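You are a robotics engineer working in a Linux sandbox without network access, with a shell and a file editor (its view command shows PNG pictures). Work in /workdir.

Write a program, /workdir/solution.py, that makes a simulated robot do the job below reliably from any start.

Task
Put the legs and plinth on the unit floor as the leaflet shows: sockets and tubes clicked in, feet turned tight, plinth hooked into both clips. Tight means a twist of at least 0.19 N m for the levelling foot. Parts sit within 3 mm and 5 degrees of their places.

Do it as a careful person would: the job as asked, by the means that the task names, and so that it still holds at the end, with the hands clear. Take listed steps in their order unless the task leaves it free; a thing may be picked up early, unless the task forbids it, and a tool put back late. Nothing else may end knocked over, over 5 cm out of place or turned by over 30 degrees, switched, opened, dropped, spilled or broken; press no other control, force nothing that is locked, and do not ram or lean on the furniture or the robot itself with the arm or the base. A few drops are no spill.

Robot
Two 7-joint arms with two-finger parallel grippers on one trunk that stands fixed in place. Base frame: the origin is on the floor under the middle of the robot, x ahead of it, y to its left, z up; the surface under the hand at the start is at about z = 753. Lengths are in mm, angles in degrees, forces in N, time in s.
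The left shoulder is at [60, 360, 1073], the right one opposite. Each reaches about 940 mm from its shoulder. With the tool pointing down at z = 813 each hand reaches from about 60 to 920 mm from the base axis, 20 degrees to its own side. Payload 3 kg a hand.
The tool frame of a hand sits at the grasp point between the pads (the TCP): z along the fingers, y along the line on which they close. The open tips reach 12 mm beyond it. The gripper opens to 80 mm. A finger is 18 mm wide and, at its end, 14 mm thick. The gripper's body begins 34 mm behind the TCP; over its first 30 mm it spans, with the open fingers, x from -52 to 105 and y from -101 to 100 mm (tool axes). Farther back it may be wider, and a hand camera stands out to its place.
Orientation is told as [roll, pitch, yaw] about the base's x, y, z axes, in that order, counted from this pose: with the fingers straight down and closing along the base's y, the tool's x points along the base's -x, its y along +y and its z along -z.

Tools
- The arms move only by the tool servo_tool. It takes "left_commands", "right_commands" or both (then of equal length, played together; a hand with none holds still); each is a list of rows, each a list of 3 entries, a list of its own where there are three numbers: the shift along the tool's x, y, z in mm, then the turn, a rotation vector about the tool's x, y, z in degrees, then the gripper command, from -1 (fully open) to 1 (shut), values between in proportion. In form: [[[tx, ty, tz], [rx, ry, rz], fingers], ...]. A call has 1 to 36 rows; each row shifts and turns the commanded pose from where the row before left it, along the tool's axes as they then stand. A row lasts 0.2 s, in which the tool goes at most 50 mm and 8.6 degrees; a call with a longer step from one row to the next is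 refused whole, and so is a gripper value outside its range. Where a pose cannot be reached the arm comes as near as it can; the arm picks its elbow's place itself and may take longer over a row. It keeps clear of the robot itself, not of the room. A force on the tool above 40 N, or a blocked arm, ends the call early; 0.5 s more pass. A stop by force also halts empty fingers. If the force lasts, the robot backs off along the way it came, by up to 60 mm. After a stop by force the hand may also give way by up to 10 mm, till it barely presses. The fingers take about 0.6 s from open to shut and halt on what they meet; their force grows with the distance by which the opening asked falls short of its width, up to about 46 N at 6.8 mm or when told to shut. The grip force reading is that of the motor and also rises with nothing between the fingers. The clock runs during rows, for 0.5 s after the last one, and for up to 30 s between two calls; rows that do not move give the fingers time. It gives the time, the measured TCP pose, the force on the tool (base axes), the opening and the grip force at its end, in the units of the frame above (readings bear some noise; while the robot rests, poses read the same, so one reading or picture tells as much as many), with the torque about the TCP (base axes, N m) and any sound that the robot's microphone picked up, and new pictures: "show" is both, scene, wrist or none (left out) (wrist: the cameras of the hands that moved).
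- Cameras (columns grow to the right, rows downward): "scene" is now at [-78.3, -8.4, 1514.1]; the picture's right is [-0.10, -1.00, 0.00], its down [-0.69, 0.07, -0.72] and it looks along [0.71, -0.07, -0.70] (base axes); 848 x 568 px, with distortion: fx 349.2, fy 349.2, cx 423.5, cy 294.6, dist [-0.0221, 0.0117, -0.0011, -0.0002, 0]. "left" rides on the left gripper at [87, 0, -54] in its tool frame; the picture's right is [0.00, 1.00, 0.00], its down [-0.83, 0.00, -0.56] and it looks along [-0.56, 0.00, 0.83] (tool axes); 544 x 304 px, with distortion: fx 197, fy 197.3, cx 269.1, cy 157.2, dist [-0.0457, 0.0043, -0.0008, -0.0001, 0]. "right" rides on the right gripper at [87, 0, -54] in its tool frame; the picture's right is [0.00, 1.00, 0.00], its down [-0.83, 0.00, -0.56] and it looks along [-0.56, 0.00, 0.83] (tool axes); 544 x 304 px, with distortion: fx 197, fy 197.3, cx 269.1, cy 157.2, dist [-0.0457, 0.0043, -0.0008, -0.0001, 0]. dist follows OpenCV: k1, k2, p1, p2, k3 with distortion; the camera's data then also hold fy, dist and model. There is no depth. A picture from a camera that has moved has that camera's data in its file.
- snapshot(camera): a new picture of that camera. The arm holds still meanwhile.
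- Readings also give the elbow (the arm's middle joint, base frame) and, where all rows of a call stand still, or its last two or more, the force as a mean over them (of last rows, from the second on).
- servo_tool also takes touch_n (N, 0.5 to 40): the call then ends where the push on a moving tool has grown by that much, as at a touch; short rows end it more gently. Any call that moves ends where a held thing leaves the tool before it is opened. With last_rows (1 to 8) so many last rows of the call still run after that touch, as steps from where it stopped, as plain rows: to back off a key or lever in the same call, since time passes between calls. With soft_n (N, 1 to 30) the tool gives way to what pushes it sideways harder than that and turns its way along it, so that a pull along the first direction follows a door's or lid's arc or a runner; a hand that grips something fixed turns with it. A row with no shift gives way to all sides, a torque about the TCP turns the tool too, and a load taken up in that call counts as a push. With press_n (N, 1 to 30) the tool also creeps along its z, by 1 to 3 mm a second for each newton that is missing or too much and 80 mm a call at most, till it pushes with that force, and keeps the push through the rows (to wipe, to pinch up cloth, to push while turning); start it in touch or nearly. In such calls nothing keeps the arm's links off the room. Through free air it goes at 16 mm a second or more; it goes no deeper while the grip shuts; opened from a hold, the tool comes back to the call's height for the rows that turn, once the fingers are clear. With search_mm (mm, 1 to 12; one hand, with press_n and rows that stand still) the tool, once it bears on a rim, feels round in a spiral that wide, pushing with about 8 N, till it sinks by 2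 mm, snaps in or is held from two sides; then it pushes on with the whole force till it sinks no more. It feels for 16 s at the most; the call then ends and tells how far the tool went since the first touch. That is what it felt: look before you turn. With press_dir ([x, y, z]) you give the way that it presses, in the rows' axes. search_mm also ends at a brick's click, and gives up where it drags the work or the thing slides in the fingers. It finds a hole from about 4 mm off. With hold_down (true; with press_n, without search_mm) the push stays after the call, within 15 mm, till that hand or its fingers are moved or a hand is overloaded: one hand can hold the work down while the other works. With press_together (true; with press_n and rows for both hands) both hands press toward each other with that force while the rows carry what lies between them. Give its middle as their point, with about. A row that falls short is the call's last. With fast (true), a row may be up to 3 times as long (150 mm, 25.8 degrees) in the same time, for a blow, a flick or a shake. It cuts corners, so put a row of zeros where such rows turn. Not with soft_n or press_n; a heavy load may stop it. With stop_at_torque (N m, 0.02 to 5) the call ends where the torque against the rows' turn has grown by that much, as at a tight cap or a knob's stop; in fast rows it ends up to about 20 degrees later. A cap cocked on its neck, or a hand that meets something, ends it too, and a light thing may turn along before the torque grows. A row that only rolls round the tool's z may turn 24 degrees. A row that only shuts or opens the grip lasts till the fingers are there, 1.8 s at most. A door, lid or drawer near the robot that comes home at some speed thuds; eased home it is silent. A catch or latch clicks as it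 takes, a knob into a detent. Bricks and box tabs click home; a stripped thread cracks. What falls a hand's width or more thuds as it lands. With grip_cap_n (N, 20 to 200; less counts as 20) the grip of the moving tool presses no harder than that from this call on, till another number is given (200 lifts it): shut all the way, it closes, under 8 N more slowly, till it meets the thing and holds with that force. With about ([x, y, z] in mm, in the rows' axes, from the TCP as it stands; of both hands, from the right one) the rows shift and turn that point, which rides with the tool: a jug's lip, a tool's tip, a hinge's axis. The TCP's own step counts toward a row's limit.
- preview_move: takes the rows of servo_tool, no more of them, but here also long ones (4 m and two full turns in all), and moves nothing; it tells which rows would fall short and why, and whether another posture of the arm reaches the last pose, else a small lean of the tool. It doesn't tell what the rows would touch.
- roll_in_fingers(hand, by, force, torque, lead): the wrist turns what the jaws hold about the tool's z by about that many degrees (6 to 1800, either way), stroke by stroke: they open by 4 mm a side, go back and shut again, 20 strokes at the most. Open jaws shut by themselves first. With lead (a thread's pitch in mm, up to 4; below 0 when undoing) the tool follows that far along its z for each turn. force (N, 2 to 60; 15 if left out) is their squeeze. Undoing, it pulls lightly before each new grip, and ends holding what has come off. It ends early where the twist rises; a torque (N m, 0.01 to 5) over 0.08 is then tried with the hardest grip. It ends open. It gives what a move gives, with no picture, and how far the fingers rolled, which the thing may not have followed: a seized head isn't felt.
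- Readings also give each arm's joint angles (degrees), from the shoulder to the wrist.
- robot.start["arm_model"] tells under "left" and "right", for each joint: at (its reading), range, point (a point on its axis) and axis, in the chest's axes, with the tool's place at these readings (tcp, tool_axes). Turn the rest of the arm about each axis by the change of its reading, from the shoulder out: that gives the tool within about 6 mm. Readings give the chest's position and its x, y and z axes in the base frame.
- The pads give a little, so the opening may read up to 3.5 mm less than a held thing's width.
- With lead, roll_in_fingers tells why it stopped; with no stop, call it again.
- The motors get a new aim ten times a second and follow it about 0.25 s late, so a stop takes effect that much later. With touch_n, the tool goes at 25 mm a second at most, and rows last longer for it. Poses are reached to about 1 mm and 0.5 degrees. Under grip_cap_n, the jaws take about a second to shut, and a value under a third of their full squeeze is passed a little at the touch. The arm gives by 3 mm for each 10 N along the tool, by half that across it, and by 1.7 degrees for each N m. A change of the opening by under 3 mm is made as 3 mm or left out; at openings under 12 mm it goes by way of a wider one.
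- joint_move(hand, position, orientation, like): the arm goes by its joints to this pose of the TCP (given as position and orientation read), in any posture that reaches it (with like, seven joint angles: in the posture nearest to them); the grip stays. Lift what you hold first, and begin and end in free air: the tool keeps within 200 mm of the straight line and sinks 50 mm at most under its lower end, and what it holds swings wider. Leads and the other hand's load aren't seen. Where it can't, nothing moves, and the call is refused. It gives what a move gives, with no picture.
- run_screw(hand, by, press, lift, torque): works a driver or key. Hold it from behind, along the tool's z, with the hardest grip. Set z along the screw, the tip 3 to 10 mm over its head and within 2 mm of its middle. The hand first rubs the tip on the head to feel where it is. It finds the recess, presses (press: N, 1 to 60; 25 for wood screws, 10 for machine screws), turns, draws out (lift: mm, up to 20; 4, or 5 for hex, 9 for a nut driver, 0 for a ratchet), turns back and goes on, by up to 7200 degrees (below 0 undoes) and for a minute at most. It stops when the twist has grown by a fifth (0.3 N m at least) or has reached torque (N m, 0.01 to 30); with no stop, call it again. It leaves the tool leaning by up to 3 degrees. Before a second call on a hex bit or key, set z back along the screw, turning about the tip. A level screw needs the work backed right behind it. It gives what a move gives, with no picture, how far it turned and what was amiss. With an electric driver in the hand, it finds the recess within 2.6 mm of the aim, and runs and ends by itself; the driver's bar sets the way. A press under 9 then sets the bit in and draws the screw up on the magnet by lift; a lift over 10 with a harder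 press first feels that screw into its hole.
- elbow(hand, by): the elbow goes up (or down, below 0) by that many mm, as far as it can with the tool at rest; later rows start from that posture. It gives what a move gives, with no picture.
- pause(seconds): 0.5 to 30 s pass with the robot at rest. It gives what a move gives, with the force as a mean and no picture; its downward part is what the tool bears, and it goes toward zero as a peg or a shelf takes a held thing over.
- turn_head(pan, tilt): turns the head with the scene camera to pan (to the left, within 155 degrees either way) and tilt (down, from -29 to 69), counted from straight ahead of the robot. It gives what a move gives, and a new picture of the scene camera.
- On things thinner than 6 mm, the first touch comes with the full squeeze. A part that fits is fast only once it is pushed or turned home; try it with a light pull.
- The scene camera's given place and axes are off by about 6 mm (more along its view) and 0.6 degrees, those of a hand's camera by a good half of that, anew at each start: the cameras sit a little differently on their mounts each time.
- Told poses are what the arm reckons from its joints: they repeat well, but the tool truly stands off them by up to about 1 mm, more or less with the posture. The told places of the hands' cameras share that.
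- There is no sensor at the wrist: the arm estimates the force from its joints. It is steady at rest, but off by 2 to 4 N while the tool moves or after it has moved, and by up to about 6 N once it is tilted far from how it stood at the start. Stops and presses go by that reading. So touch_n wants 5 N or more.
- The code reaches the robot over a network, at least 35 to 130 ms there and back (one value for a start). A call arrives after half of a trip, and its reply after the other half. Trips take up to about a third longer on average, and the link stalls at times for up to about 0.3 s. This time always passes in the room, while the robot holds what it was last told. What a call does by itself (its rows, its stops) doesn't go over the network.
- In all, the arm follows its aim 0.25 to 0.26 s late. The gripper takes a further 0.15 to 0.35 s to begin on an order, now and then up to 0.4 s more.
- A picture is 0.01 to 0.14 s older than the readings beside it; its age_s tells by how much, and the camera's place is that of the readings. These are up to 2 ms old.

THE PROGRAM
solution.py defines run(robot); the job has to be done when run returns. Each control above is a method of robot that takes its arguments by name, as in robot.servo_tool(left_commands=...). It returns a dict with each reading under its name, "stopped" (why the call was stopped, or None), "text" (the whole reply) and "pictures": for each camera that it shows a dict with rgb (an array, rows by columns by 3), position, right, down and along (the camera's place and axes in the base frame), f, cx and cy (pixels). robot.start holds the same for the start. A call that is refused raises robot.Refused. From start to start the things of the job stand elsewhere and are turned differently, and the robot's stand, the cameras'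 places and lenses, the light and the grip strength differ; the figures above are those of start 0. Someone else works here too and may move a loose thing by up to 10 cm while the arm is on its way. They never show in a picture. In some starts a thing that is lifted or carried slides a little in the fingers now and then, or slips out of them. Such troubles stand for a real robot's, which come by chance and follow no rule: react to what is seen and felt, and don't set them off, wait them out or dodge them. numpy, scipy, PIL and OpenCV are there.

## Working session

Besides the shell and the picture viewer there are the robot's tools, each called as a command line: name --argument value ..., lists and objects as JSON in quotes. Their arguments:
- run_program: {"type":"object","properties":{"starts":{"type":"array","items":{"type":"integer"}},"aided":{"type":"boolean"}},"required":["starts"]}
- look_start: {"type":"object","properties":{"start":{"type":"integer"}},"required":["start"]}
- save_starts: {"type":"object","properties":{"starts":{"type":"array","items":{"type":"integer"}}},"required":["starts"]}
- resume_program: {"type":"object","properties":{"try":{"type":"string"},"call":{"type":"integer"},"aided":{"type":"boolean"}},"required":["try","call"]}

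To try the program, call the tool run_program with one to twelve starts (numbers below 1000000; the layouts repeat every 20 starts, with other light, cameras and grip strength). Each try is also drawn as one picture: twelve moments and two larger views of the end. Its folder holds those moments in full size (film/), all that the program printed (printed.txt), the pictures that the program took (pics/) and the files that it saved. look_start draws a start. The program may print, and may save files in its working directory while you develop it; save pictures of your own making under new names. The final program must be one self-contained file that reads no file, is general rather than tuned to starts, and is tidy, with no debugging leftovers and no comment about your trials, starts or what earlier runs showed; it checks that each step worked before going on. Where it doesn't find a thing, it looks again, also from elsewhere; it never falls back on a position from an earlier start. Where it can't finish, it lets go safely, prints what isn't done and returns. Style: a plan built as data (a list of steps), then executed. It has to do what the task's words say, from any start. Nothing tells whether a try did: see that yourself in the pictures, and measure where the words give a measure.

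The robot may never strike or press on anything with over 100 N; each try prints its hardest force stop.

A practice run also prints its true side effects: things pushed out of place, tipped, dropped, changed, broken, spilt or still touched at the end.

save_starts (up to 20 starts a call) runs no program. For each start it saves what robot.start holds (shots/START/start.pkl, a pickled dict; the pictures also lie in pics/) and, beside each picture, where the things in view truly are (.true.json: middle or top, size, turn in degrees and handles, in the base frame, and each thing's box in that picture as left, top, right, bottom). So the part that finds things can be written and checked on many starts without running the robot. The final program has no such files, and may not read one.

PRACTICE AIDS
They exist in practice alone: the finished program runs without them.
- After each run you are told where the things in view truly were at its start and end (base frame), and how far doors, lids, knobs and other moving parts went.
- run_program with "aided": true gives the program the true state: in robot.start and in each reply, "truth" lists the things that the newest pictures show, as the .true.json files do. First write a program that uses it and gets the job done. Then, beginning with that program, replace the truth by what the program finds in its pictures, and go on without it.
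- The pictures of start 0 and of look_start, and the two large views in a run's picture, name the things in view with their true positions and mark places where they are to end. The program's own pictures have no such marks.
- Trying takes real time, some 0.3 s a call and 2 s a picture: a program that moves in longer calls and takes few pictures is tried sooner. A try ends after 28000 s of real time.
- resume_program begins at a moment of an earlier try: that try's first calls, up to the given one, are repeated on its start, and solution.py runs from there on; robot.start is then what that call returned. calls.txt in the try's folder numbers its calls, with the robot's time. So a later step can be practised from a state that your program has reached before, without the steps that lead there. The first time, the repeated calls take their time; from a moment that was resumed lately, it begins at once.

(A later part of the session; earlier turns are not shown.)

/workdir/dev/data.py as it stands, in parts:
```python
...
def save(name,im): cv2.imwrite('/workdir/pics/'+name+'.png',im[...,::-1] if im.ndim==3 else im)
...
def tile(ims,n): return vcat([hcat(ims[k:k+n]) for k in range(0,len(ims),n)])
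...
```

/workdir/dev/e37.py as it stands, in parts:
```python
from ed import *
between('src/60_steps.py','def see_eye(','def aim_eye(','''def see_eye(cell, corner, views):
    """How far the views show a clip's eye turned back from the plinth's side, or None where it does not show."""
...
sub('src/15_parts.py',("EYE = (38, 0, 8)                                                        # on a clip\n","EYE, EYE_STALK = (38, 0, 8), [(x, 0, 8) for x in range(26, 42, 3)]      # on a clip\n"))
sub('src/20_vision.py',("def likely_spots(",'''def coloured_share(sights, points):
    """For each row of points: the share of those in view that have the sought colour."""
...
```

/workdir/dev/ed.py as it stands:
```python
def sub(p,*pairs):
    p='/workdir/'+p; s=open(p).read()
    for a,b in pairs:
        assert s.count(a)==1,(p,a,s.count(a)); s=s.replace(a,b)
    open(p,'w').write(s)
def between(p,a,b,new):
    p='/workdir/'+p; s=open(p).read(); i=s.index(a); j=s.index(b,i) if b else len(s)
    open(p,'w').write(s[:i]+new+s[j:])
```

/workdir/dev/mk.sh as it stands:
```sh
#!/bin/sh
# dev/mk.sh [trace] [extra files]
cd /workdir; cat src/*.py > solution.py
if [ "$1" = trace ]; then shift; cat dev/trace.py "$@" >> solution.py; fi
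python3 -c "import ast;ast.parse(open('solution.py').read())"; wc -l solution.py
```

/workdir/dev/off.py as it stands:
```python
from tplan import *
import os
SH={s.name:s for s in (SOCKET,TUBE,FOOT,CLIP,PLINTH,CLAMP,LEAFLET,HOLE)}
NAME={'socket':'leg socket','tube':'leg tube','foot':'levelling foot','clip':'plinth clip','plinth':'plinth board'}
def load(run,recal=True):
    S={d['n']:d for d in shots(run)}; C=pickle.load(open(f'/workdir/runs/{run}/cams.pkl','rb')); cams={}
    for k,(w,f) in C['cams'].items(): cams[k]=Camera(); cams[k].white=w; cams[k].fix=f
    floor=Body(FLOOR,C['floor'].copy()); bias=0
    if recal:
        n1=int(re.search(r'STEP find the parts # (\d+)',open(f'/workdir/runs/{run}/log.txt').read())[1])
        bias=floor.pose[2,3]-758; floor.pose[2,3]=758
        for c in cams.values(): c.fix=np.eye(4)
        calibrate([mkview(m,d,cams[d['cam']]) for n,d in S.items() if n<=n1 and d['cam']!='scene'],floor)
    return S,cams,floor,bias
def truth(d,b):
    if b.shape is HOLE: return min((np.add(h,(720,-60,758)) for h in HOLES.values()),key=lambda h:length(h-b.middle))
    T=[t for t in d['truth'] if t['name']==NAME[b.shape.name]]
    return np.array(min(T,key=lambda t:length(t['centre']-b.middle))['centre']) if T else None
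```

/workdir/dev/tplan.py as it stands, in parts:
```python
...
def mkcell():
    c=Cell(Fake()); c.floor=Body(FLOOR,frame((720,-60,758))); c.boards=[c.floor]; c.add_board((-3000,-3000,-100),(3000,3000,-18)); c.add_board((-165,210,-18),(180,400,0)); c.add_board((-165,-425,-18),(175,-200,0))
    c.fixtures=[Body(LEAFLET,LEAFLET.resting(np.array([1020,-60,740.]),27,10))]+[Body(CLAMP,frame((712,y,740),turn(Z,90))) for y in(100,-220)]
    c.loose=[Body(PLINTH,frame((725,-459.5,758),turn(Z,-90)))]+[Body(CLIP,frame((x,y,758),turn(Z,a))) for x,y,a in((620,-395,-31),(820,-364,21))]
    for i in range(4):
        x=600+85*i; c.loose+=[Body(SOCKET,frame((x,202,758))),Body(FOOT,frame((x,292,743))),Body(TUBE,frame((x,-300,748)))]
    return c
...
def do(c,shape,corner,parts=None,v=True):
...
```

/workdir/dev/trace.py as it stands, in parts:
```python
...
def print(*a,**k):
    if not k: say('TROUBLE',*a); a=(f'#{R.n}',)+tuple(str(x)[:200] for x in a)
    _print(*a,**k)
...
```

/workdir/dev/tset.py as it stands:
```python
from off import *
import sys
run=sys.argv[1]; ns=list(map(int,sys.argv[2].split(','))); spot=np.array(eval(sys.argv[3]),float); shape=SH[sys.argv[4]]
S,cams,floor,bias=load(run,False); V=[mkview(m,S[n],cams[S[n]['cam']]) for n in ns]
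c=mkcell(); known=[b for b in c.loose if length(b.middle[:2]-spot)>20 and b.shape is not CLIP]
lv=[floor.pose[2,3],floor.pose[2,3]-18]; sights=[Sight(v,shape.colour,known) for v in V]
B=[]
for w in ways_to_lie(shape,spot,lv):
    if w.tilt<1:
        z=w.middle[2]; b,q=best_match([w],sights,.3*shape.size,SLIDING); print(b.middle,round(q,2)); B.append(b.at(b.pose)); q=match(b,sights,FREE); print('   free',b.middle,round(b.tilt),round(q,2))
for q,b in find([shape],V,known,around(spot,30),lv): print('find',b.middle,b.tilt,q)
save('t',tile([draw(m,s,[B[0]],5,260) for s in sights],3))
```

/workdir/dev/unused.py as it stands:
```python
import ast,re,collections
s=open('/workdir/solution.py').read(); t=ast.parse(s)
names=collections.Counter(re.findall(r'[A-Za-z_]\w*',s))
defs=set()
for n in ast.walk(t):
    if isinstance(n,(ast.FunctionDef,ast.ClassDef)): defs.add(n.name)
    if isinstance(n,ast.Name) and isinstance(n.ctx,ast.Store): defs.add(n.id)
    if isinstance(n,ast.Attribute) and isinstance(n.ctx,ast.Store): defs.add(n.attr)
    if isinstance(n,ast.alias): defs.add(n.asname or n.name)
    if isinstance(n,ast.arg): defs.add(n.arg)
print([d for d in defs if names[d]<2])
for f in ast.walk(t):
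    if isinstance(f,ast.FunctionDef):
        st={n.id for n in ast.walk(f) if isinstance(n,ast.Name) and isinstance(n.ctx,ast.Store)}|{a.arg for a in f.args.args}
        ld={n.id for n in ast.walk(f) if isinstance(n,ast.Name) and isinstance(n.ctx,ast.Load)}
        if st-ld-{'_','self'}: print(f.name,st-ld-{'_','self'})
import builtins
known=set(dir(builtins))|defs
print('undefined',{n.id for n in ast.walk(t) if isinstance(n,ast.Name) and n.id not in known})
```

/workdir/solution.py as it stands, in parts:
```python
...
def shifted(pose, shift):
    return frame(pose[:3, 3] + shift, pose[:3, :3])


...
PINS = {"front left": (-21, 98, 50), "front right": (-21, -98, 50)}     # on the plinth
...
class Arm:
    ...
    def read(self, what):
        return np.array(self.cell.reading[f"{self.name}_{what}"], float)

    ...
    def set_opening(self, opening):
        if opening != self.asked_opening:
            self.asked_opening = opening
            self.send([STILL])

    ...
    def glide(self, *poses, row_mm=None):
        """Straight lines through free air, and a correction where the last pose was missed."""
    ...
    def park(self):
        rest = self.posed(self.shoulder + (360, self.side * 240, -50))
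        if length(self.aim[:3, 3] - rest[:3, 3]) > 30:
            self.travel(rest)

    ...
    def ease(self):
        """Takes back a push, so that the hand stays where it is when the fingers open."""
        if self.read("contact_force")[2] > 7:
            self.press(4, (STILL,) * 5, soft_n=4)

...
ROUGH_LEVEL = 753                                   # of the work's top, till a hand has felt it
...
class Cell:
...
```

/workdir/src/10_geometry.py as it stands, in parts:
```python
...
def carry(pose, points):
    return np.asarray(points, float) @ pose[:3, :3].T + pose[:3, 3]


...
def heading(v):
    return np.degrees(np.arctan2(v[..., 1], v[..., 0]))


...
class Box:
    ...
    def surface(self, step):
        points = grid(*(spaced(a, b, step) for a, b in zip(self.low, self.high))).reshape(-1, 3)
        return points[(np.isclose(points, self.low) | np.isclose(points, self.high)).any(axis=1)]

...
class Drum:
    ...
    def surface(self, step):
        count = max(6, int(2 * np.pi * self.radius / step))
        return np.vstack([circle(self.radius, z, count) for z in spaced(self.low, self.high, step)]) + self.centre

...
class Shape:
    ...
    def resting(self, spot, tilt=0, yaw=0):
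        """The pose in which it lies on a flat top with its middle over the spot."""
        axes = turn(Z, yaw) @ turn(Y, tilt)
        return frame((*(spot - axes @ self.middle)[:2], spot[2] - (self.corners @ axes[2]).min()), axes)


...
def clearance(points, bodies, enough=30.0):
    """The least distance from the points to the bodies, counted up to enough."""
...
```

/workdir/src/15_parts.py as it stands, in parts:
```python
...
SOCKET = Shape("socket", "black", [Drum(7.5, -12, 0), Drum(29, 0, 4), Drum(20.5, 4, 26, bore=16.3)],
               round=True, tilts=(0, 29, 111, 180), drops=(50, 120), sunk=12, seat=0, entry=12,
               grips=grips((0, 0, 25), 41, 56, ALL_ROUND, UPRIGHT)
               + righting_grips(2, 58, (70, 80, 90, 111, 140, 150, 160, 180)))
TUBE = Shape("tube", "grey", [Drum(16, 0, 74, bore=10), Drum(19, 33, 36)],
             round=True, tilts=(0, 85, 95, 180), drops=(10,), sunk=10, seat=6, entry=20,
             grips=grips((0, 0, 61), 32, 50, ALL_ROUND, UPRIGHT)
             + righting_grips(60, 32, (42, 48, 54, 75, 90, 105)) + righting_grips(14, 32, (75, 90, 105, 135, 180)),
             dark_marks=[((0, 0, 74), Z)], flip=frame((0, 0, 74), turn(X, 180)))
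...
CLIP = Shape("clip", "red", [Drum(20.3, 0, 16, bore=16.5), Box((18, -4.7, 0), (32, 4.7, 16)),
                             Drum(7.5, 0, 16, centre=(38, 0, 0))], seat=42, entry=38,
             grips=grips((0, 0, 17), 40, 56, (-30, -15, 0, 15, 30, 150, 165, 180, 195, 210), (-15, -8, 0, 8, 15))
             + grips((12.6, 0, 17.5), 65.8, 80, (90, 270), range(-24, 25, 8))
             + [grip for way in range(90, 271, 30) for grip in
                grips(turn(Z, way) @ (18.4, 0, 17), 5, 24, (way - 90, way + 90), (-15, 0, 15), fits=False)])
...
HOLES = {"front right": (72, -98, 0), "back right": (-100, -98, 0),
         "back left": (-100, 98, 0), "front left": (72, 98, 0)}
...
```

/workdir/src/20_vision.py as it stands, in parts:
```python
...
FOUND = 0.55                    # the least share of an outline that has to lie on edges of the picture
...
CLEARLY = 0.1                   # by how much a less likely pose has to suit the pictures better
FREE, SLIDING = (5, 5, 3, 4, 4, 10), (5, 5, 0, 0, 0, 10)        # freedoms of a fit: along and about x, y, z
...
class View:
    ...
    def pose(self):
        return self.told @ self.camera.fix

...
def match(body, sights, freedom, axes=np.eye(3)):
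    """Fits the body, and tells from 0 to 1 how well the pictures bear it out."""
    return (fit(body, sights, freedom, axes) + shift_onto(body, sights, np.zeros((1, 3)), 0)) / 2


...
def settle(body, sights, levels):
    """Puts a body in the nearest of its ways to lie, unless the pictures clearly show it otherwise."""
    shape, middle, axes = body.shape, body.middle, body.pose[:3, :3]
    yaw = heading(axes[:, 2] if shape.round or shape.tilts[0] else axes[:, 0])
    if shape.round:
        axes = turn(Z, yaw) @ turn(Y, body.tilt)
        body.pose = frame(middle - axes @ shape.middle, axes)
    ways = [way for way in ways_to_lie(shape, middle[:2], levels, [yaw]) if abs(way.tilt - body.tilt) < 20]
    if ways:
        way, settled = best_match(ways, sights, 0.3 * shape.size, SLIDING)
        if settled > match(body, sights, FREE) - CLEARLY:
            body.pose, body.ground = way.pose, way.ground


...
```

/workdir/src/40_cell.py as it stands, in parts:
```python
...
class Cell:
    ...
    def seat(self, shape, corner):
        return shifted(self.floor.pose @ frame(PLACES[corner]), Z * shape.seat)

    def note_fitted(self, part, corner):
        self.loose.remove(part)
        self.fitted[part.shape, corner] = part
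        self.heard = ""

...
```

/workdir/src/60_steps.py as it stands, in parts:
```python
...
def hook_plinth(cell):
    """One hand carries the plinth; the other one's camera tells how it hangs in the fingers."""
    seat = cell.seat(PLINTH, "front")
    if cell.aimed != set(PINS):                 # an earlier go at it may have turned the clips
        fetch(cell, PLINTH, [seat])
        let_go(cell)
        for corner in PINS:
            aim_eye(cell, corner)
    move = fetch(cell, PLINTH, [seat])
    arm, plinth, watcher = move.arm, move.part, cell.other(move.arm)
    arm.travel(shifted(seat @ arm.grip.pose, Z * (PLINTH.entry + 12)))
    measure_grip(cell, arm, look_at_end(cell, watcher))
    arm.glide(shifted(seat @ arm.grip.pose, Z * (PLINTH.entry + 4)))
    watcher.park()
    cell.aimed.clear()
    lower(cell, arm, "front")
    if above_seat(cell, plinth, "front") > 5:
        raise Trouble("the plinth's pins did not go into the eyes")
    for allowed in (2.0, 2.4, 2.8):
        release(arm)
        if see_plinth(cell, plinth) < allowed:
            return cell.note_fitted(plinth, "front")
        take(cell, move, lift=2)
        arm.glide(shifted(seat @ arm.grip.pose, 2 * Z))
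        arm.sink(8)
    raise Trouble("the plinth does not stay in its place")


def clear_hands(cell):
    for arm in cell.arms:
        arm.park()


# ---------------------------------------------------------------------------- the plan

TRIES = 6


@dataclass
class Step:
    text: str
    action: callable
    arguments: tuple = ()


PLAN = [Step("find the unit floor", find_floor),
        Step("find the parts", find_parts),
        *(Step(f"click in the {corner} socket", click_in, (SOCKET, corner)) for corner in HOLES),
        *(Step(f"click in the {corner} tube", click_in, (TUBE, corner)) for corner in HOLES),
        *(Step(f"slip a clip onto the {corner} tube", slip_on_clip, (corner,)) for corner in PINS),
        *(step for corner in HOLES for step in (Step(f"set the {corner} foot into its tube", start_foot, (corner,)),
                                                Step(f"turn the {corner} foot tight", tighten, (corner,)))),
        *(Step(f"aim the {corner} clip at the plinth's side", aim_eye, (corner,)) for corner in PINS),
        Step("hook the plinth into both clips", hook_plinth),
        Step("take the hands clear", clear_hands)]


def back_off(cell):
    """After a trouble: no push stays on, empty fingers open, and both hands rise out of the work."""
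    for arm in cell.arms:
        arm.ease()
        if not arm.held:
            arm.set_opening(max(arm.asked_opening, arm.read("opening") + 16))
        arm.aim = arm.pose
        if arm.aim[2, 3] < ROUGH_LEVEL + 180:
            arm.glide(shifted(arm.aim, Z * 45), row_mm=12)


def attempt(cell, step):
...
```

```bash
cd /workdir/dev && python3 - <<'EOF'
from ed import *
sub('src/20_vision.py',("if settled > match(body, sights, FREE) - CLEARLY:","if settled > max(FOUND, match(body, sights, FREE) - 2 * CLEARLY):"))
EOF
OMP_NUM_THREADS=1 python3 tset.py 023_start42 60,63,66 "(600,202)" socket | tail -1; OMP_NUM_THREADS=1 python3 tset.py 023_start42 90,93 "(600,202)" socket | tail -1
cat > tclip.py <<'EOF'
from tplan import *
import sys
rng=np.random.default_rng(int(sys.argv[1])); H=list(HOLES)
for i in range(int(sys.argv[2])):
    c=mkcell()
    for s in (SOCKET,TUBE):
        for corner in H:
            p=[p for p in c.loose if p.shape is s][-1]; p.pose=c.seat(s,corner); c.note_fitted(p,corner)
    part=[p for p in c.loose if p.shape is CLIP][-1]
    while True:
        a=rng.random()*6.283; spot=np.array([706,-60,758.])+rng.uniform(40,100)*np.array([np.cos(a),np.sin(a),0]); part.pose=CLIP.resting(spot,0,10+rng.uniform(-25,25))
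        if clearance(carry(part.pose,np.vstack([x.surface(4) for x in CLIP.solids])),[t for t in c.things if t is not part])>1: break
    gap=clearance(carry(part.pose,np.vstack([x.surface(4) for x in CLIP.solids])),[t for t in c.things if t is not part]); y=heading(part.pose[:3,0])
    t=time.time(); r=do(c,CLIP,'front left',[part],v=False); print(spot[:2].round(),round(y),f'gap {gap:.0f} ->',r,f'{time.time()-t:.0f}s',flush=True)
EOF
(OMP_NUM_THREADS=1 timeout 500 python3 tclip.py 1 60 > /tmp/r1.txt & OMP_NUM_THREADS=1 timeout 500 python3 tclip.py 2 60 > /tmp/r2.txt; wait); cat /tmp/r1.txt /tmp/r2.txt | awk '{print $(NF-1)}' | sort | uniq -c; grep -h "X\|L" /tmp/r1.txt /tmp/r2.txt
```

```text
find [600.22 202.64 765.5 ] 0.0 0.9050621883355893
find [600.31 202.22 765.5 ] 0.0 0.889466829242302
    110 0
     10 1
```

```bash
cd /workdir/dev && python3 - <<'EOF'
from ed import *
sub('src/60_steps.py',("# an earlier go at it may have turned the clips","# a failed hooking may have turned the clips"))
between('src/60_steps.py','def clear_hands(cell):',None,'''def clear_hands(cell):
    for arm in cell.arms:
        arm.park()


def back_off(cell):
    """After a trouble: no push stays on, empty fingers open, and both hands rise out of the work."""
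    for arm in cell.arms:
        arm.ease()
        if not arm.held:
            arm.set_opening(max(arm.asked_opening, arm.read("opening") + 16))
        arm.aim = arm.pose
        if arm.aim[2, 3] < ROUGH_LEVEL + 180:
            arm.glide(shifted(arm.aim, Z * 45), row_mm=12)


# ---------------------------------------------------------------------------- the plan

TRIES = 6


@dataclass
class Step:
    text: str
    action: callable
    arguments: tuple = ()


PLAN = [Step("find the unit floor", find_floor),
        Step("find the parts", find_parts),
        *(Step(f"click in the {corner} socket", click_in, (SOCKET, corner)) for corner in HOLES),
        *(Step(f"click in the {corner} tube", click_in, (TUBE, corner)) for corner in HOLES),
        *(Step(f"slip a clip onto the {corner} tube", slip_on_clip, (corner,)) for corner in PINS),
        *(step for corner in HOLES for step in (Step(f"set the {corner} foot into its tube", start_foot, (corner,)),
                                                Step(f"turn the {corner} foot tight", tighten, (corner,)))),
        *(Step(f"aim the {corner} clip at the plinth's side", aim_eye, (corner,)) for corner in PINS),
        Step("hook the plinth into both clips", hook_plinth),
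        Step("take the hands clear", clear_hands)]
GIVING_UP = [Step("back off", back_off), Step("lay down what is held", let_go), PLAN[-1]]


def attempt(cell, step):
    for count in range(TRIES):
        try:
            if count:
                back_off(cell)
            step.action(cell, *step.arguments)
            return True
        except (Trouble, ValueError, cell.robot.Refused) as trouble:
            print(f"Trying to {step.text}: {trouble}.")
    return False


def run(robot):
    cell, undone = Cell(robot), []
    for index, step in enumerate(PLAN):
        if not attempt(cell, step):
            undone = PLAN[index:-1] + [step for step in GIVING_UP if not attempt(cell, step)]
            break
    if undone:
        print("Not done: " + "; ".join(step.text for step in undone) + ".")
    else:
        print("Done: sockets and tubes clicked in, feet tight, plinth hooked into both clips.")
''')
EOF
cd /workdir; dev/mk.sh; python3 dev/unused.py; awk 'length>120{print FNR}' solution.py; grep -n -i "open(\|truth\|pickle\|trial\|debug\|imwrite\|earlier\|start [0-9]" solution.py; python3 -c "import solution; print(len(solution.PLAN),'steps')"; rm -rf __pycache__; md5sum solution.py; cp solution.py dev/final_024.py
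```

```text
1545 solution.py
['run']
undefined {'trouble'}
24 steps
6fac84507111f191546e3c818a35d415  solution.py
```

run_program --starts '[108,209,312,413,514,615,702,805]'

```text
start 108: the program ran to its end; ended at 1299 s after 728 calls; force stops 0; side effects: none; picture: runs/024_start108/film.png
truly, at the start (base frame, mm): plinth clip middle [617.0, -390.0, 766.0], turned -95.0 degrees; plinth clip middle [726.0, -379.0, 766.0], turned -89.0 degrees; plinth board middle [725.0, -451.0, 807.0], turned -180.0 degrees; leg socket middle [600.0, 202.0, 765.0], turned -90.0 degrees; leg tube middle [600.0, -300.0, 785.0], turned -90.0 degrees; levelling foot middle [600.0, 292.0, 769.0], turned -90.0 degrees; leg socket middle [685.0, 202.0, 765.0], turned -90.0 degrees; leg tube middle [685.0, -300.0, 785.0], turned -90.0 degrees; levelling foot middle [685.0, 292.0, 769.0], turned -90.0 degrees; leg socket middle [770.0, 202.0, 765.0], turned -90.0 degrees; leg tube middle [770.0, -300.0, 785.0], turned -90.0 degrees; levelling foot middle [770.0, 292.0, 769.0], turned -90.0 degrees; leg socket middle [855.0, 202.0, 765.0], turned -90.0 degrees; leg tube middle [855.0, -300.0, 785.0], turned -90.0 degrees; levelling foot middle [855.0, 292.0, 769.0], turned -90.0 degrees
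truly, at the end (base frame, mm): plinth clip middle [804.0, -158.0, 808.0], turned -89.0 degrees; plinth clip middle [805.0, 38.0, 808.0], turned -89.0 degrees; plinth board middle [841.0, -60.0, 807.0], turned -90.0 degrees; leg socket middle [792.0, -158.0, 765.0], turned -150.0 degrees; leg tube middle [792.0, -158.0, 802.0], turned -118.0 degrees; levelling foot middle [793.0, -158.0, 835.0], turned -150.0 degrees; leg socket middle [620.0, -158.0, 765.0], turned -129.0 degrees; leg tube middle [620.0, -158.0, 801.0], turned -91.0 degrees; levelling foot middle [620.0, -157.0, 835.0], turned -144.0 degrees; leg socket middle [620.0, 38.0, 765.0], turned -128.0 degrees; leg tube middle [620.0, 38.0, 801.0], turned -94.0 degrees; levelling foot middle [620.0, 38.0, 835.0], turned -141.0 degrees; leg socket middle [792.0, 38.0, 765.0], turned -128.0 degrees; leg tube middle [792.0, 38.0, 801.0], turned -91.0 degrees; levelling foot middle [792.0, 38.0, 835.0], turned -136.0 degrees
Done: sockets and tubes clicked in, feet tight, plinth hooked into both clips.

start 209: the program ran to its end; ended at 1256 s after 744 calls; force stops 0; side effects: none; picture: runs/024_start209/film.png
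truly, at the start (base frame, mm): plinth clip middle [688.0, -394.0, 766.0], turned -98.0 degrees; plinth clip middle [832.0, -372.0, 766.0], turned -80.0 degrees; plinth board middle [725.0, -451.0, 807.0], turned -180.0 degrees; leg socket middle [600.0, 202.0, 765.0], turned -90.0 degrees; leg tube middle [600.0, -300.0, 785.0], turned -90.0 degrees; levelling foot middle [600.0, 292.0, 769.0], turned -90.0 degrees; leg socket middle [685.0, 202.0, 765.0], turned -90.0 degrees; leg tube middle [685.0, -300.0, 785.0], turned -90.0 degrees; levelling foot middle [685.0, 292.0, 769.0], turned -90.0 degrees; leg socket middle [770.0, 202.0, 765.0], turned -90.0 degrees; leg tube middle [770.0, -300.0, 785.0], turned -90.0 degrees; levelling foot middle [770.0, 292.0, 769.0], turned -90.0 degrees; leg socket middle [855.0, 202.0, 765.0], turned -90.0 degrees; leg tube middle [855.0, -300.0, 785.0], turned -90.0 degrees; levelling foot middle [855.0, 292.0, 769.0], turned -90.0 degrees
truly, at the end (base frame, mm): plinth clip middle [805.0, -158.0, 808.0], turned -90.0 degrees; plinth clip middle [805.0, 38.0, 808.0], turned -89.0 degrees; plinth board middle [842.0, -60.0, 807.0], turned -90.0 degrees; leg socket middle [792.0, -158.0, 765.0], turned -141.0 degrees; leg tube middle [792.0, -158.0, 801.0], turned -108.0 degrees; levelling foot middle [792.0, -158.0, 835.0], turned -139.0 degrees; leg socket middle [620.0, -158.0, 765.0], turned -129.0 degrees; leg tube middle [620.0, -158.0, 801.0], turned -94.0 degrees; levelling foot middle [620.0, -158.0, 835.0], turned -143.0 degrees; leg socket middle [620.0, 38.0, 765.0], turned -126.0 degrees; leg tube middle [620.0, 38.0, 801.0], turned -85.0 degrees; levelling foot middle [620.0, 39.0, 835.0], turned -133.0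 degrees; leg socket middle [792.0, 38.0, 765.0], turned -130.0 degrees; leg tube middle [792.0, 38.0, 801.0], turned -85.0 degrees; levelling foot middle [792.0, 38.0, 835.0], turned -143.0 degrees
Done: sockets and tubes clicked in, feet tight, plinth hooked into both clips.

start 312: the program ran to its end; ended at 1290 s after 738 calls; force stops 0; side effects: none; picture: runs/024_start312/film.png
truly, at the start (base frame, mm): plinth clip middle [688.0, -375.0, 766.0], turned -88.0 degrees; plinth clip middle [836.0, -392.0, 766.0], turned -96.0 degrees; plinth board middle [725.0, -451.0, 807.0], turned -180.0 degrees; leg socket middle [600.0, 202.0, 765.0], turned -90.0 degrees; leg tube middle [600.0, -300.0, 785.0], turned -90.0 degrees; levelling foot middle [600.0, 292.0, 769.0], turned -90.0 degrees; leg socket middle [685.0, 202.0, 765.0], turned -90.0 degrees; leg tube middle [685.0, -300.0, 785.0], turned -90.0 degrees; levelling foot middle [685.0, 292.0, 769.0], turned -90.0 degrees; leg socket middle [770.0, 202.0, 765.0], turned -90.0 degrees; leg tube middle [770.0, -300.0, 785.0], turned -90.0 degrees; levelling foot middle [770.0, 292.0, 769.0], turned -90.0 degrees; leg socket middle [855.0, 202.0, 765.0], turned -90.0 degrees; leg tube middle [855.0, -300.0, 785.0], turned -90.0 degrees; levelling foot middle [855.0, 292.0, 769.0], turned -90.0 degrees
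truly, at the end (base frame, mm): plinth clip middle [805.0, 37.0, 809.0], turned -89.0 degrees; plinth clip middle [805.0, -159.0, 808.0], turned -89.0 degrees; plinth board middle [842.0, -60.0, 807.0], turned -90.0 degrees; leg socket middle [792.0, -158.0, 765.0], turned -141.0 degrees; leg tube middle [792.0, -158.0, 801.0], turned -99.0 degrees; levelling foot middle [792.0, -159.0, 835.0], turned -144.0 degrees; leg socket middle [620.0, -158.0, 765.0], turned -135.0 degrees; leg tube middle [620.0, -159.0, 801.0], turned -94.0 degrees; levelling foot middle [620.0, -159.0, 835.0], turned -142.0 degrees; leg socket middle [620.0, 38.0, 766.0], turned -123.0 degrees; leg tube middle [620.0, 37.0, 802.0], turned -86.0 degrees; levelling foot middle [620.0, 37.0, 836.0], turned -131.0 degrees; leg socket middle [792.0, 38.0, 765.0], turned -127.0 degrees; leg tube middle [792.0, 38.0, 802.0], turned -93.0 degrees; levelling foot middle [792.0, 37.0, 835.0], turned -136.0 degrees
Done: sockets and tubes clicked in, feet tight, plinth hooked into both clips.

start 413: the program ran to its end; ended at 1259 s after 751 calls; force stops 0; side effects: none; picture: runs/024_start413/film.png
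truly, at the start (base frame, mm): plinth clip middle [648.0, -383.0, 766.0], turned -69.0 degrees; plinth clip middle [818.0, -384.0, 766.0], turned -105.0 degrees; plinth board middle [725.0, -451.0, 807.0], turned -180.0 degrees; leg socket middle [600.0, 202.0, 765.0], turned -90.0 degrees; leg tube middle [600.0, -300.0, 785.0], turned -90.0 degrees; levelling foot middle [600.0, 292.0, 769.0], turned -90.0 degrees; leg socket middle [685.0, 202.0, 765.0], turned -90.0 degrees; leg tube middle [685.0, -300.0, 785.0], turned -90.0 degrees; levelling foot middle [685.0, 292.0, 769.0], turned -90.0 degrees; leg socket middle [770.0, 202.0, 765.0], turned -90.0 degrees; leg tube middle [770.0, -300.0, 785.0], turned -90.0 degrees; levelling foot middle [770.0, 292.0, 769.0], turned -90.0 degrees; leg socket middle [855.0, 202.0, 765.0], turned -90.0 degrees; leg tube middle [855.0, -300.0, 785.0], turned -90.0 degrees; levelling foot middle [855.0, 292.0, 769.0], turned -90.0 degrees
truly, at the end (base frame, mm): plinth clip middle [805.0, 38.0, 809.0], turned -89.0 degrees; plinth clip middle [805.0, -158.0, 808.0], turned -89.0 degrees; plinth board middle [842.0, -59.0, 807.0], turned -90.0 degrees; leg socket middle [792.0, -158.0, 765.0], turned -136.0 degrees; leg tube middle [792.0, -158.0, 801.0], turned -105.0 degrees; levelling foot middle [792.0, -158.0, 835.0], turned -135.0 degrees; leg socket middle [620.0, -158.0, 765.0], turned -124.0 degrees; leg tube middle [620.0, -158.0, 801.0], turned -83.0 degrees; levelling foot middle [620.0, -158.0, 835.0], turned -131.0 degrees; leg socket middle [620.0, 38.0, 765.0], turned -118.0 degrees; leg tube middle [620.0, 38.0, 802.0], turned -77.0 degrees; levelling foot middle [620.0, 38.0, 835.0], turned -123.0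 degrees; leg socket middle [792.0, 38.0, 765.0], turned -131.0 degrees; leg tube middle [792.0, 38.0, 801.0], turned -97.0 degrees; levelling foot middle [792.0, 38.0, 835.0], turned -136.0 degrees
Done: sockets and tubes clicked in, feet tight, plinth hooked into both clips.

start 514: the program ran to its end; ended at 1286 s after 769 calls; force stops 0; side effects: none; picture: runs/024_start514/film.png
truly, at the start (base frame, mm): plinth clip middle [693.0, -382.0, 766.0], turned -73.0 degrees; plinth clip middle [801.0, -386.0, 766.0], turned -100.0 degrees; plinth board middle [725.0, -451.0, 807.0], turned -180.0 degrees; leg socket middle [600.0, 202.0, 765.0], turned -90.0 degrees; leg tube middle [600.0, -300.0, 785.0], turned -90.0 degrees; levelling foot middle [600.0, 292.0, 769.0], turned -90.0 degrees; leg socket middle [685.0, 202.0, 765.0], turned -90.0 degrees; leg tube middle [685.0, -300.0, 785.0], turned -90.0 degrees; levelling foot middle [685.0, 292.0, 769.0], turned -90.0 degrees; leg socket middle [770.0, 202.0, 765.0], turned -90.0 degrees; leg tube middle [770.0, -300.0, 785.0], turned -90.0 degrees; levelling foot middle [770.0, 292.0, 769.0], turned -90.0 degrees; leg socket middle [855.0, 202.0, 765.0], turned -90.0 degrees; leg tube middle [855.0, -300.0, 785.0], turned -90.0 degrees; levelling foot middle [855.0, 292.0, 769.0], turned -90.0 degrees
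truly, at the end (base frame, mm): plinth clip middle [805.0, -159.0, 808.0], turned -91.0 degrees; plinth clip middle [806.0, 38.0, 808.0], turned -91.0 degrees; plinth board middle [843.0, -61.0, 807.0], turned -90.0 degrees; leg socket middle [792.0, -158.0, 765.0], turned -125.0 degrees; leg tube middle [792.0, -158.0, 801.0], turned -80.0 degrees; levelling foot middle [792.0, -158.0, 835.0], turned -126.0 degrees; leg socket middle [620.0, -158.0, 765.0], turned -129.0 degrees; leg tube middle [620.0, -158.0, 801.0], turned -84.0 degrees; levelling foot middle [620.0, -159.0, 835.0], turned -148.0 degrees; leg socket middle [620.0, 38.0, 766.0], turned -118.0 degrees; leg tube middle [620.0, 37.0, 802.0], turned -71.0 degrees; levelling foot middle [620.0, 36.0, 836.0], turned -129.0 degrees; leg socket middle [792.0, 38.0, 765.0], turned -129.0 degrees; leg tube middle [792.0, 38.0, 801.0], turned -84.0 degrees; levelling foot middle [792.0, 38.0, 835.0], turned -140.0 degrees
Done: sockets and tubes clicked in, feet tight, plinth hooked into both clips.

start 615: the program ran to its end; ended at 1347 s after 783 calls; force stops 0; side effects: none; picture: runs/024_start615/film.png
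truly, at the start (base frame, mm): plinth clip middle [631.0, -392.0, 766.0], turned -80.0 degrees; plinth clip middle [771.0, -371.0, 766.0], turned -95.0 degrees; plinth board middle [725.0, -451.0, 807.0], turned -180.0 degrees; leg socket middle [600.0, 202.0, 765.0], turned -90.0 degrees; leg tube middle [600.0, -300.0, 785.0], turned -90.0 degrees; levelling foot middle [600.0, 292.0, 769.0], turned -90.0 degrees; leg socket middle [685.0, 202.0, 765.0], turned -90.0 degrees; leg tube middle [685.0, -300.0, 785.0], turned -90.0 degrees; levelling foot middle [685.0, 292.0, 769.0], turned -90.0 degrees; leg socket middle [770.0, 202.0, 765.0], turned -90.0 degrees; leg tube middle [770.0, -300.0, 785.0], turned -90.0 degrees; levelling foot middle [770.0, 292.0, 769.0], turned -90.0 degrees; leg socket middle [855.0, 202.0, 765.0], turned -90.0 degrees; leg tube middle [855.0, -300.0, 785.0], turned -90.0 degrees; levelling foot middle [855.0, 292.0, 769.0], turned -90.0 degrees
truly, at the end (base frame, mm): plinth clip middle [805.0, -158.0, 809.0], turned -94.0 degrees; plinth clip middle [805.0, 38.0, 808.0], turned -94.0 degrees; plinth board middle [842.0, -62.0, 807.0], turned -90.0 degrees; leg socket middle [792.0, -158.0, 765.0], turned -140.0 degrees; leg tube middle [791.0, -158.0, 802.0], turned -96.0 degrees; levelling foot middle [791.0, -158.0, 835.0], turned -139.0 degrees; leg socket middle [620.0, -158.0, 765.0], turned -139.0 degrees; leg tube middle [620.0, -158.0, 801.0], turned -106.0 degrees; levelling foot middle [620.0, -158.0, 835.0], turned -149.0 degrees; leg socket middle [620.0, 38.0, 765.0], turned -130.0 degrees; leg tube middle [620.0, 38.0, 802.0], turned -95.0 degrees; levelling foot middle [620.0, 38.0, 835.0], turned -134.0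 degrees; leg socket middle [792.0, 38.0, 765.0], turned -129.0 degrees; leg tube middle [792.0, 38.0, 801.0], turned -95.0 degrees; levelling foot middle [791.0, 38.0, 835.0], turned -138.0 degrees
Done: sockets and tubes clicked in, feet tight, plinth hooked into both clips.

start 702: the program ran to its end; ended at 409 s after 213 calls; force stops 0; side effects: none; picture: runs/024_start702/film.png
truly, at the start (base frame, mm): plinth clip middle [649.0, -372.0, 766.0], turned -87.0 degrees; plinth clip middle [784.0, -380.0, 766.0], turned -89.0 degrees; plinth board middle [725.0, -451.0, 807.0], turned -180.0 degrees; leg socket middle [600.0, 202.0, 765.0], turned -90.0 degrees; leg tube middle [600.0, -300.0, 785.0], turned -90.0 degrees; levelling foot middle [600.0, 292.0, 769.0], turned -90.0 degrees; leg socket middle [685.0, 202.0, 765.0], turned -90.0 degrees; leg tube middle [685.0, -300.0, 785.0], turned -90.0 degrees; levelling foot middle [685.0, 292.0, 769.0], turned -90.0 degrees; leg socket middle [770.0, 202.0, 765.0], turned -90.0 degrees; leg tube middle [770.0, -300.0, 785.0], turned -90.0 degrees; levelling foot middle [770.0, 292.0, 769.0], turned -90.0 degrees; leg socket middle [855.0, 202.0, 765.0], turned -90.0 degrees; leg tube middle [855.0, -300.0, 785.0], turned -90.0 degrees; levelling foot middle [855.0, 292.0, 769.0], turned -90.0 degrees
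truly, at the end (base frame, mm): plinth clip middle [649.0, -372.0, 766.0], turned -87.0 degrees; plinth clip middle [784.0, -380.0, 766.0], turned -89.0 degrees; plinth board middle [725.0, -451.0, 807.0], turned -180.0 degrees; leg socket middle [624.0, 114.0, 767.0], turned 99.0 degrees; leg tube middle [600.0, -300.0, 785.0], turned -90.0 degrees; levelling foot middle [600.0, 292.0, 769.0], turned -90.0 degrees; leg socket middle [685.0, 202.0, 765.0], turned -90.0 degrees; leg tube middle [685.0, -300.0, 785.0], turned -90.0 degrees; levelling foot middle [685.0, 292.0, 769.0], turned -90.0 degrees; leg socket middle [770.0, 202.0, 765.0], turned -90.0 degrees; leg tube middle [770.0, -300.0, 785.0], turned -90.0 degrees; levelling foot middle [770.0, 292.0, 769.0], turned -90.0 degrees; leg socket middle [855.0, 202.0, 765.0], turned -90.0 degrees; leg tube middle [855.0, -300.0, 785.0], turned -90.0 degrees; levelling foot middle [855.0, 292.0, 769.0], turned -90.0 degrees
Trying to click in the front right socket: the socket slipped out of the right hand.
Trying to click in the front right socket: the socket is no longer where it was.
Trying to click in the front right socket: the socket is no longer where it was.
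Trying to click in the front right socket: the socket is no longer where it was.
Trying to click in the front right socket: the socket is no longer where it was.
Trying to click in the front right socket: the fingers did not get hold of the socket.
Not done: click in the front right socket; click in the back right socket; click in the back left socket; click in the front left socket; click in the front right tube; click in the back right tube; click in the back left tube; click in the front left tube; slip a clip onto the front left tube; slip a clip onto the front right tube; set the front right foot into its tube; turn the front right foot tight; set the back right foot into its tube; turn the back right foot tight; set the back left foot into its tube; turn the back left foot tight; set the front left foot into its tube; turn the front left foot tight; aim the front left clip at the plinth's side; aim the front right clip at the plinth's side; hook the plinth into both clips.

start 805: the program ran to its end; ended at 1256 s after 740 calls; force stops 0; side effects: none; picture: runs/024_start805/film.png
truly, at the start (base frame, mm): plinth clip middle [643.0, -395.0, 766.0], turned -90.0 degrees; plinth clip middle [765.0, -395.0, 766.0], turned -83.0 degrees; plinth board middle [725.0, -451.0, 807.0], turned -180.0 degrees; leg socket middle [600.0, 202.0, 765.0], turned -90.0 degrees; leg tube middle [600.0, -300.0, 785.0], turned -90.0 degrees; levelling foot middle [600.0, 292.0, 769.0], turned -90.0 degrees; leg socket middle [685.0, 202.0, 765.0], turned -90.0 degrees; leg tube middle [685.0, -300.0, 785.0], turned -90.0 degrees; levelling foot middle [685.0, 292.0, 769.0], turned -90.0 degrees; leg socket middle [770.0, 202.0, 765.0], turned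 -90.0 degrees; leg tube middle [770.0, -300.0, 785.0], turned -90.0 degrees; levelling foot middle [770.0, 292.0, 769.0], turned -90.0 degrees; leg socket middle [855.0, 202.0, 765.0], turned -90.0 degrees; leg tube middle [855.0, -300.0, 785.0], turned -90.0 degrees; levelling foot middle [855.0, 292.0, 769.0], turned -90.0 degrees
truly, at the end (base frame, mm): plinth clip middle [804.0, -159.0, 809.0], turned -90.0 degrees; plinth clip middle [805.0, 38.0, 808.0], turned -93.0 degrees; plinth board middle [841.0, -62.0, 807.0], turned -91.0 degrees; leg socket middle [792.0, -158.0, 765.0], turned -141.0 degrees; leg tube middle [792.0, -158.0, 802.0], turned -101.0 degrees; levelling foot middle [791.0, -159.0, 835.0], turned -153.0 degrees; leg socket middle [620.0, -158.0, 765.0], turned -137.0 degrees; leg tube middle [620.0, -158.0, 801.0], turned -91.0 degrees; levelling foot middle [619.0, -158.0, 835.0], turned -145.0 degrees; leg socket middle [620.0, 38.0, 765.0], turned -112.0 degrees; leg tube middle [620.0, 38.0, 801.0], turned -68.0 degrees; levelling foot middle [620.0, 38.0, 835.0], turned -128.0 degrees; leg socket middle [792.0, 38.0, 765.0], turned -124.0 degrees; leg tube middle [792.0, 38.0, 801.0], turned -85.0 degrees; levelling foot middle [792.0, 38.0, 835.0], turned -128.0 degrees
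Done: sockets and tubes clicked in, feet tight, plinth hooked into both clips.
```

View /workdir/runs/024_start702/film.png

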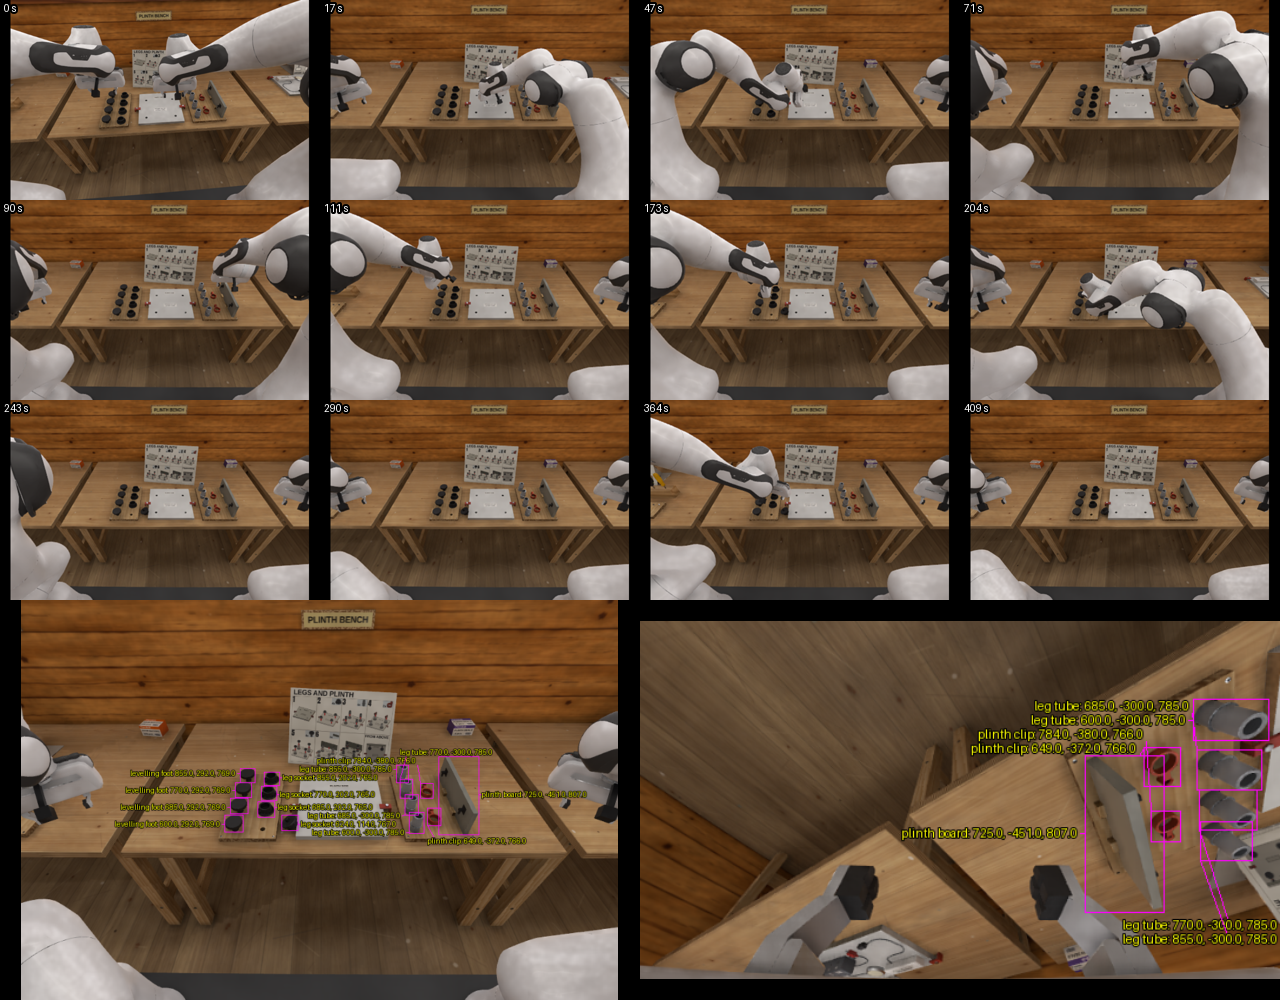

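```bash
cd /workdir; ls runs/024_start702/pics | grep png | tr '\n' ' '; echo; sed -n '60,90p' runs/024_start702/calls.txt | cut -c1-170
```

```text
000_left.png 000_right.png 000_scene.png 004_scene.png 016_left.png 019_left.png 023_left.png 026_left.png 030_left.png 033_left.png 041_right.png 044_right.png 048_right.png 051_right.png 055_right.png 058_right.png 063_right.png 067_right.png 070_right.png 077_left.png 080_left.png 084_left.png 091_right.png 104_left.png 107_left.png 110_left.png 114_left.png 117_left.png 123_right.png 133_left.png 136_left.png 139_left.png 142_left.png 146_left.png 154_right.png 162_left.png 166_left.png 170_left.png 173_left.png 176_left.png 183_right.png 191_left.png 194_left.png 197_left.png 201_left.png 204_left.png 211_right.png 218_left.png 222_left.png 225_left.png 228_left.png 232_left.png 239_right.png 
60 98.2 s preview_move
61 102.8 s servo_tool
62 103.8 s servo_tool
63 103.9 s snapshot
64 104.1 s preview_move
65 107.3 s servo_tool
66 107.4 s snapshot
67 107.6 s preview_move
68 110.8 s servo_tool
69 110.9 s snapshot
70 141.8 s servo_tool
71 142.0 s preview_move
72 143.2 s servo_tool
73 151.0 s servo_tool
74 151.2 s snapshot
75 152.8 s servo_tool
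76 154.1 s servo_tool
77 155.3 s servo_tool
78 156.8 s servo_tool
79 157.6 s servo_tool
80 158.8 s servo_tool
81 160.4 s servo_tool
82 167.7 s servo_tool
83 167.8 s preview_move
84 172.7 s servo_tool
85 172.8 s snapshot
86 172.9 s preview_move
87 176.1 s servo_tool
88 176.4 s snapshot
89 176.5 s preview_move
90 179.7 s servo_tool
```

```bash
cd /workdir/dev && python3 - <<'EOF'
from data import *
ims=[cv2.imread(f'/workdir/runs/024_start702/pics/{n}.png')[::-1,::-1,::-1] for n in ('114_left','117_left','123_right','239_right')]
save('t',tile([cv2.resize(np.ascontiguousarray(i),None,fx=1.2,fy=1.2,interpolation=cv2.INTER_CUBIC) for i in ims],2))
EOF
cd /workdir; dev/mk.sh trace
```

```text
1624 solution.py
```

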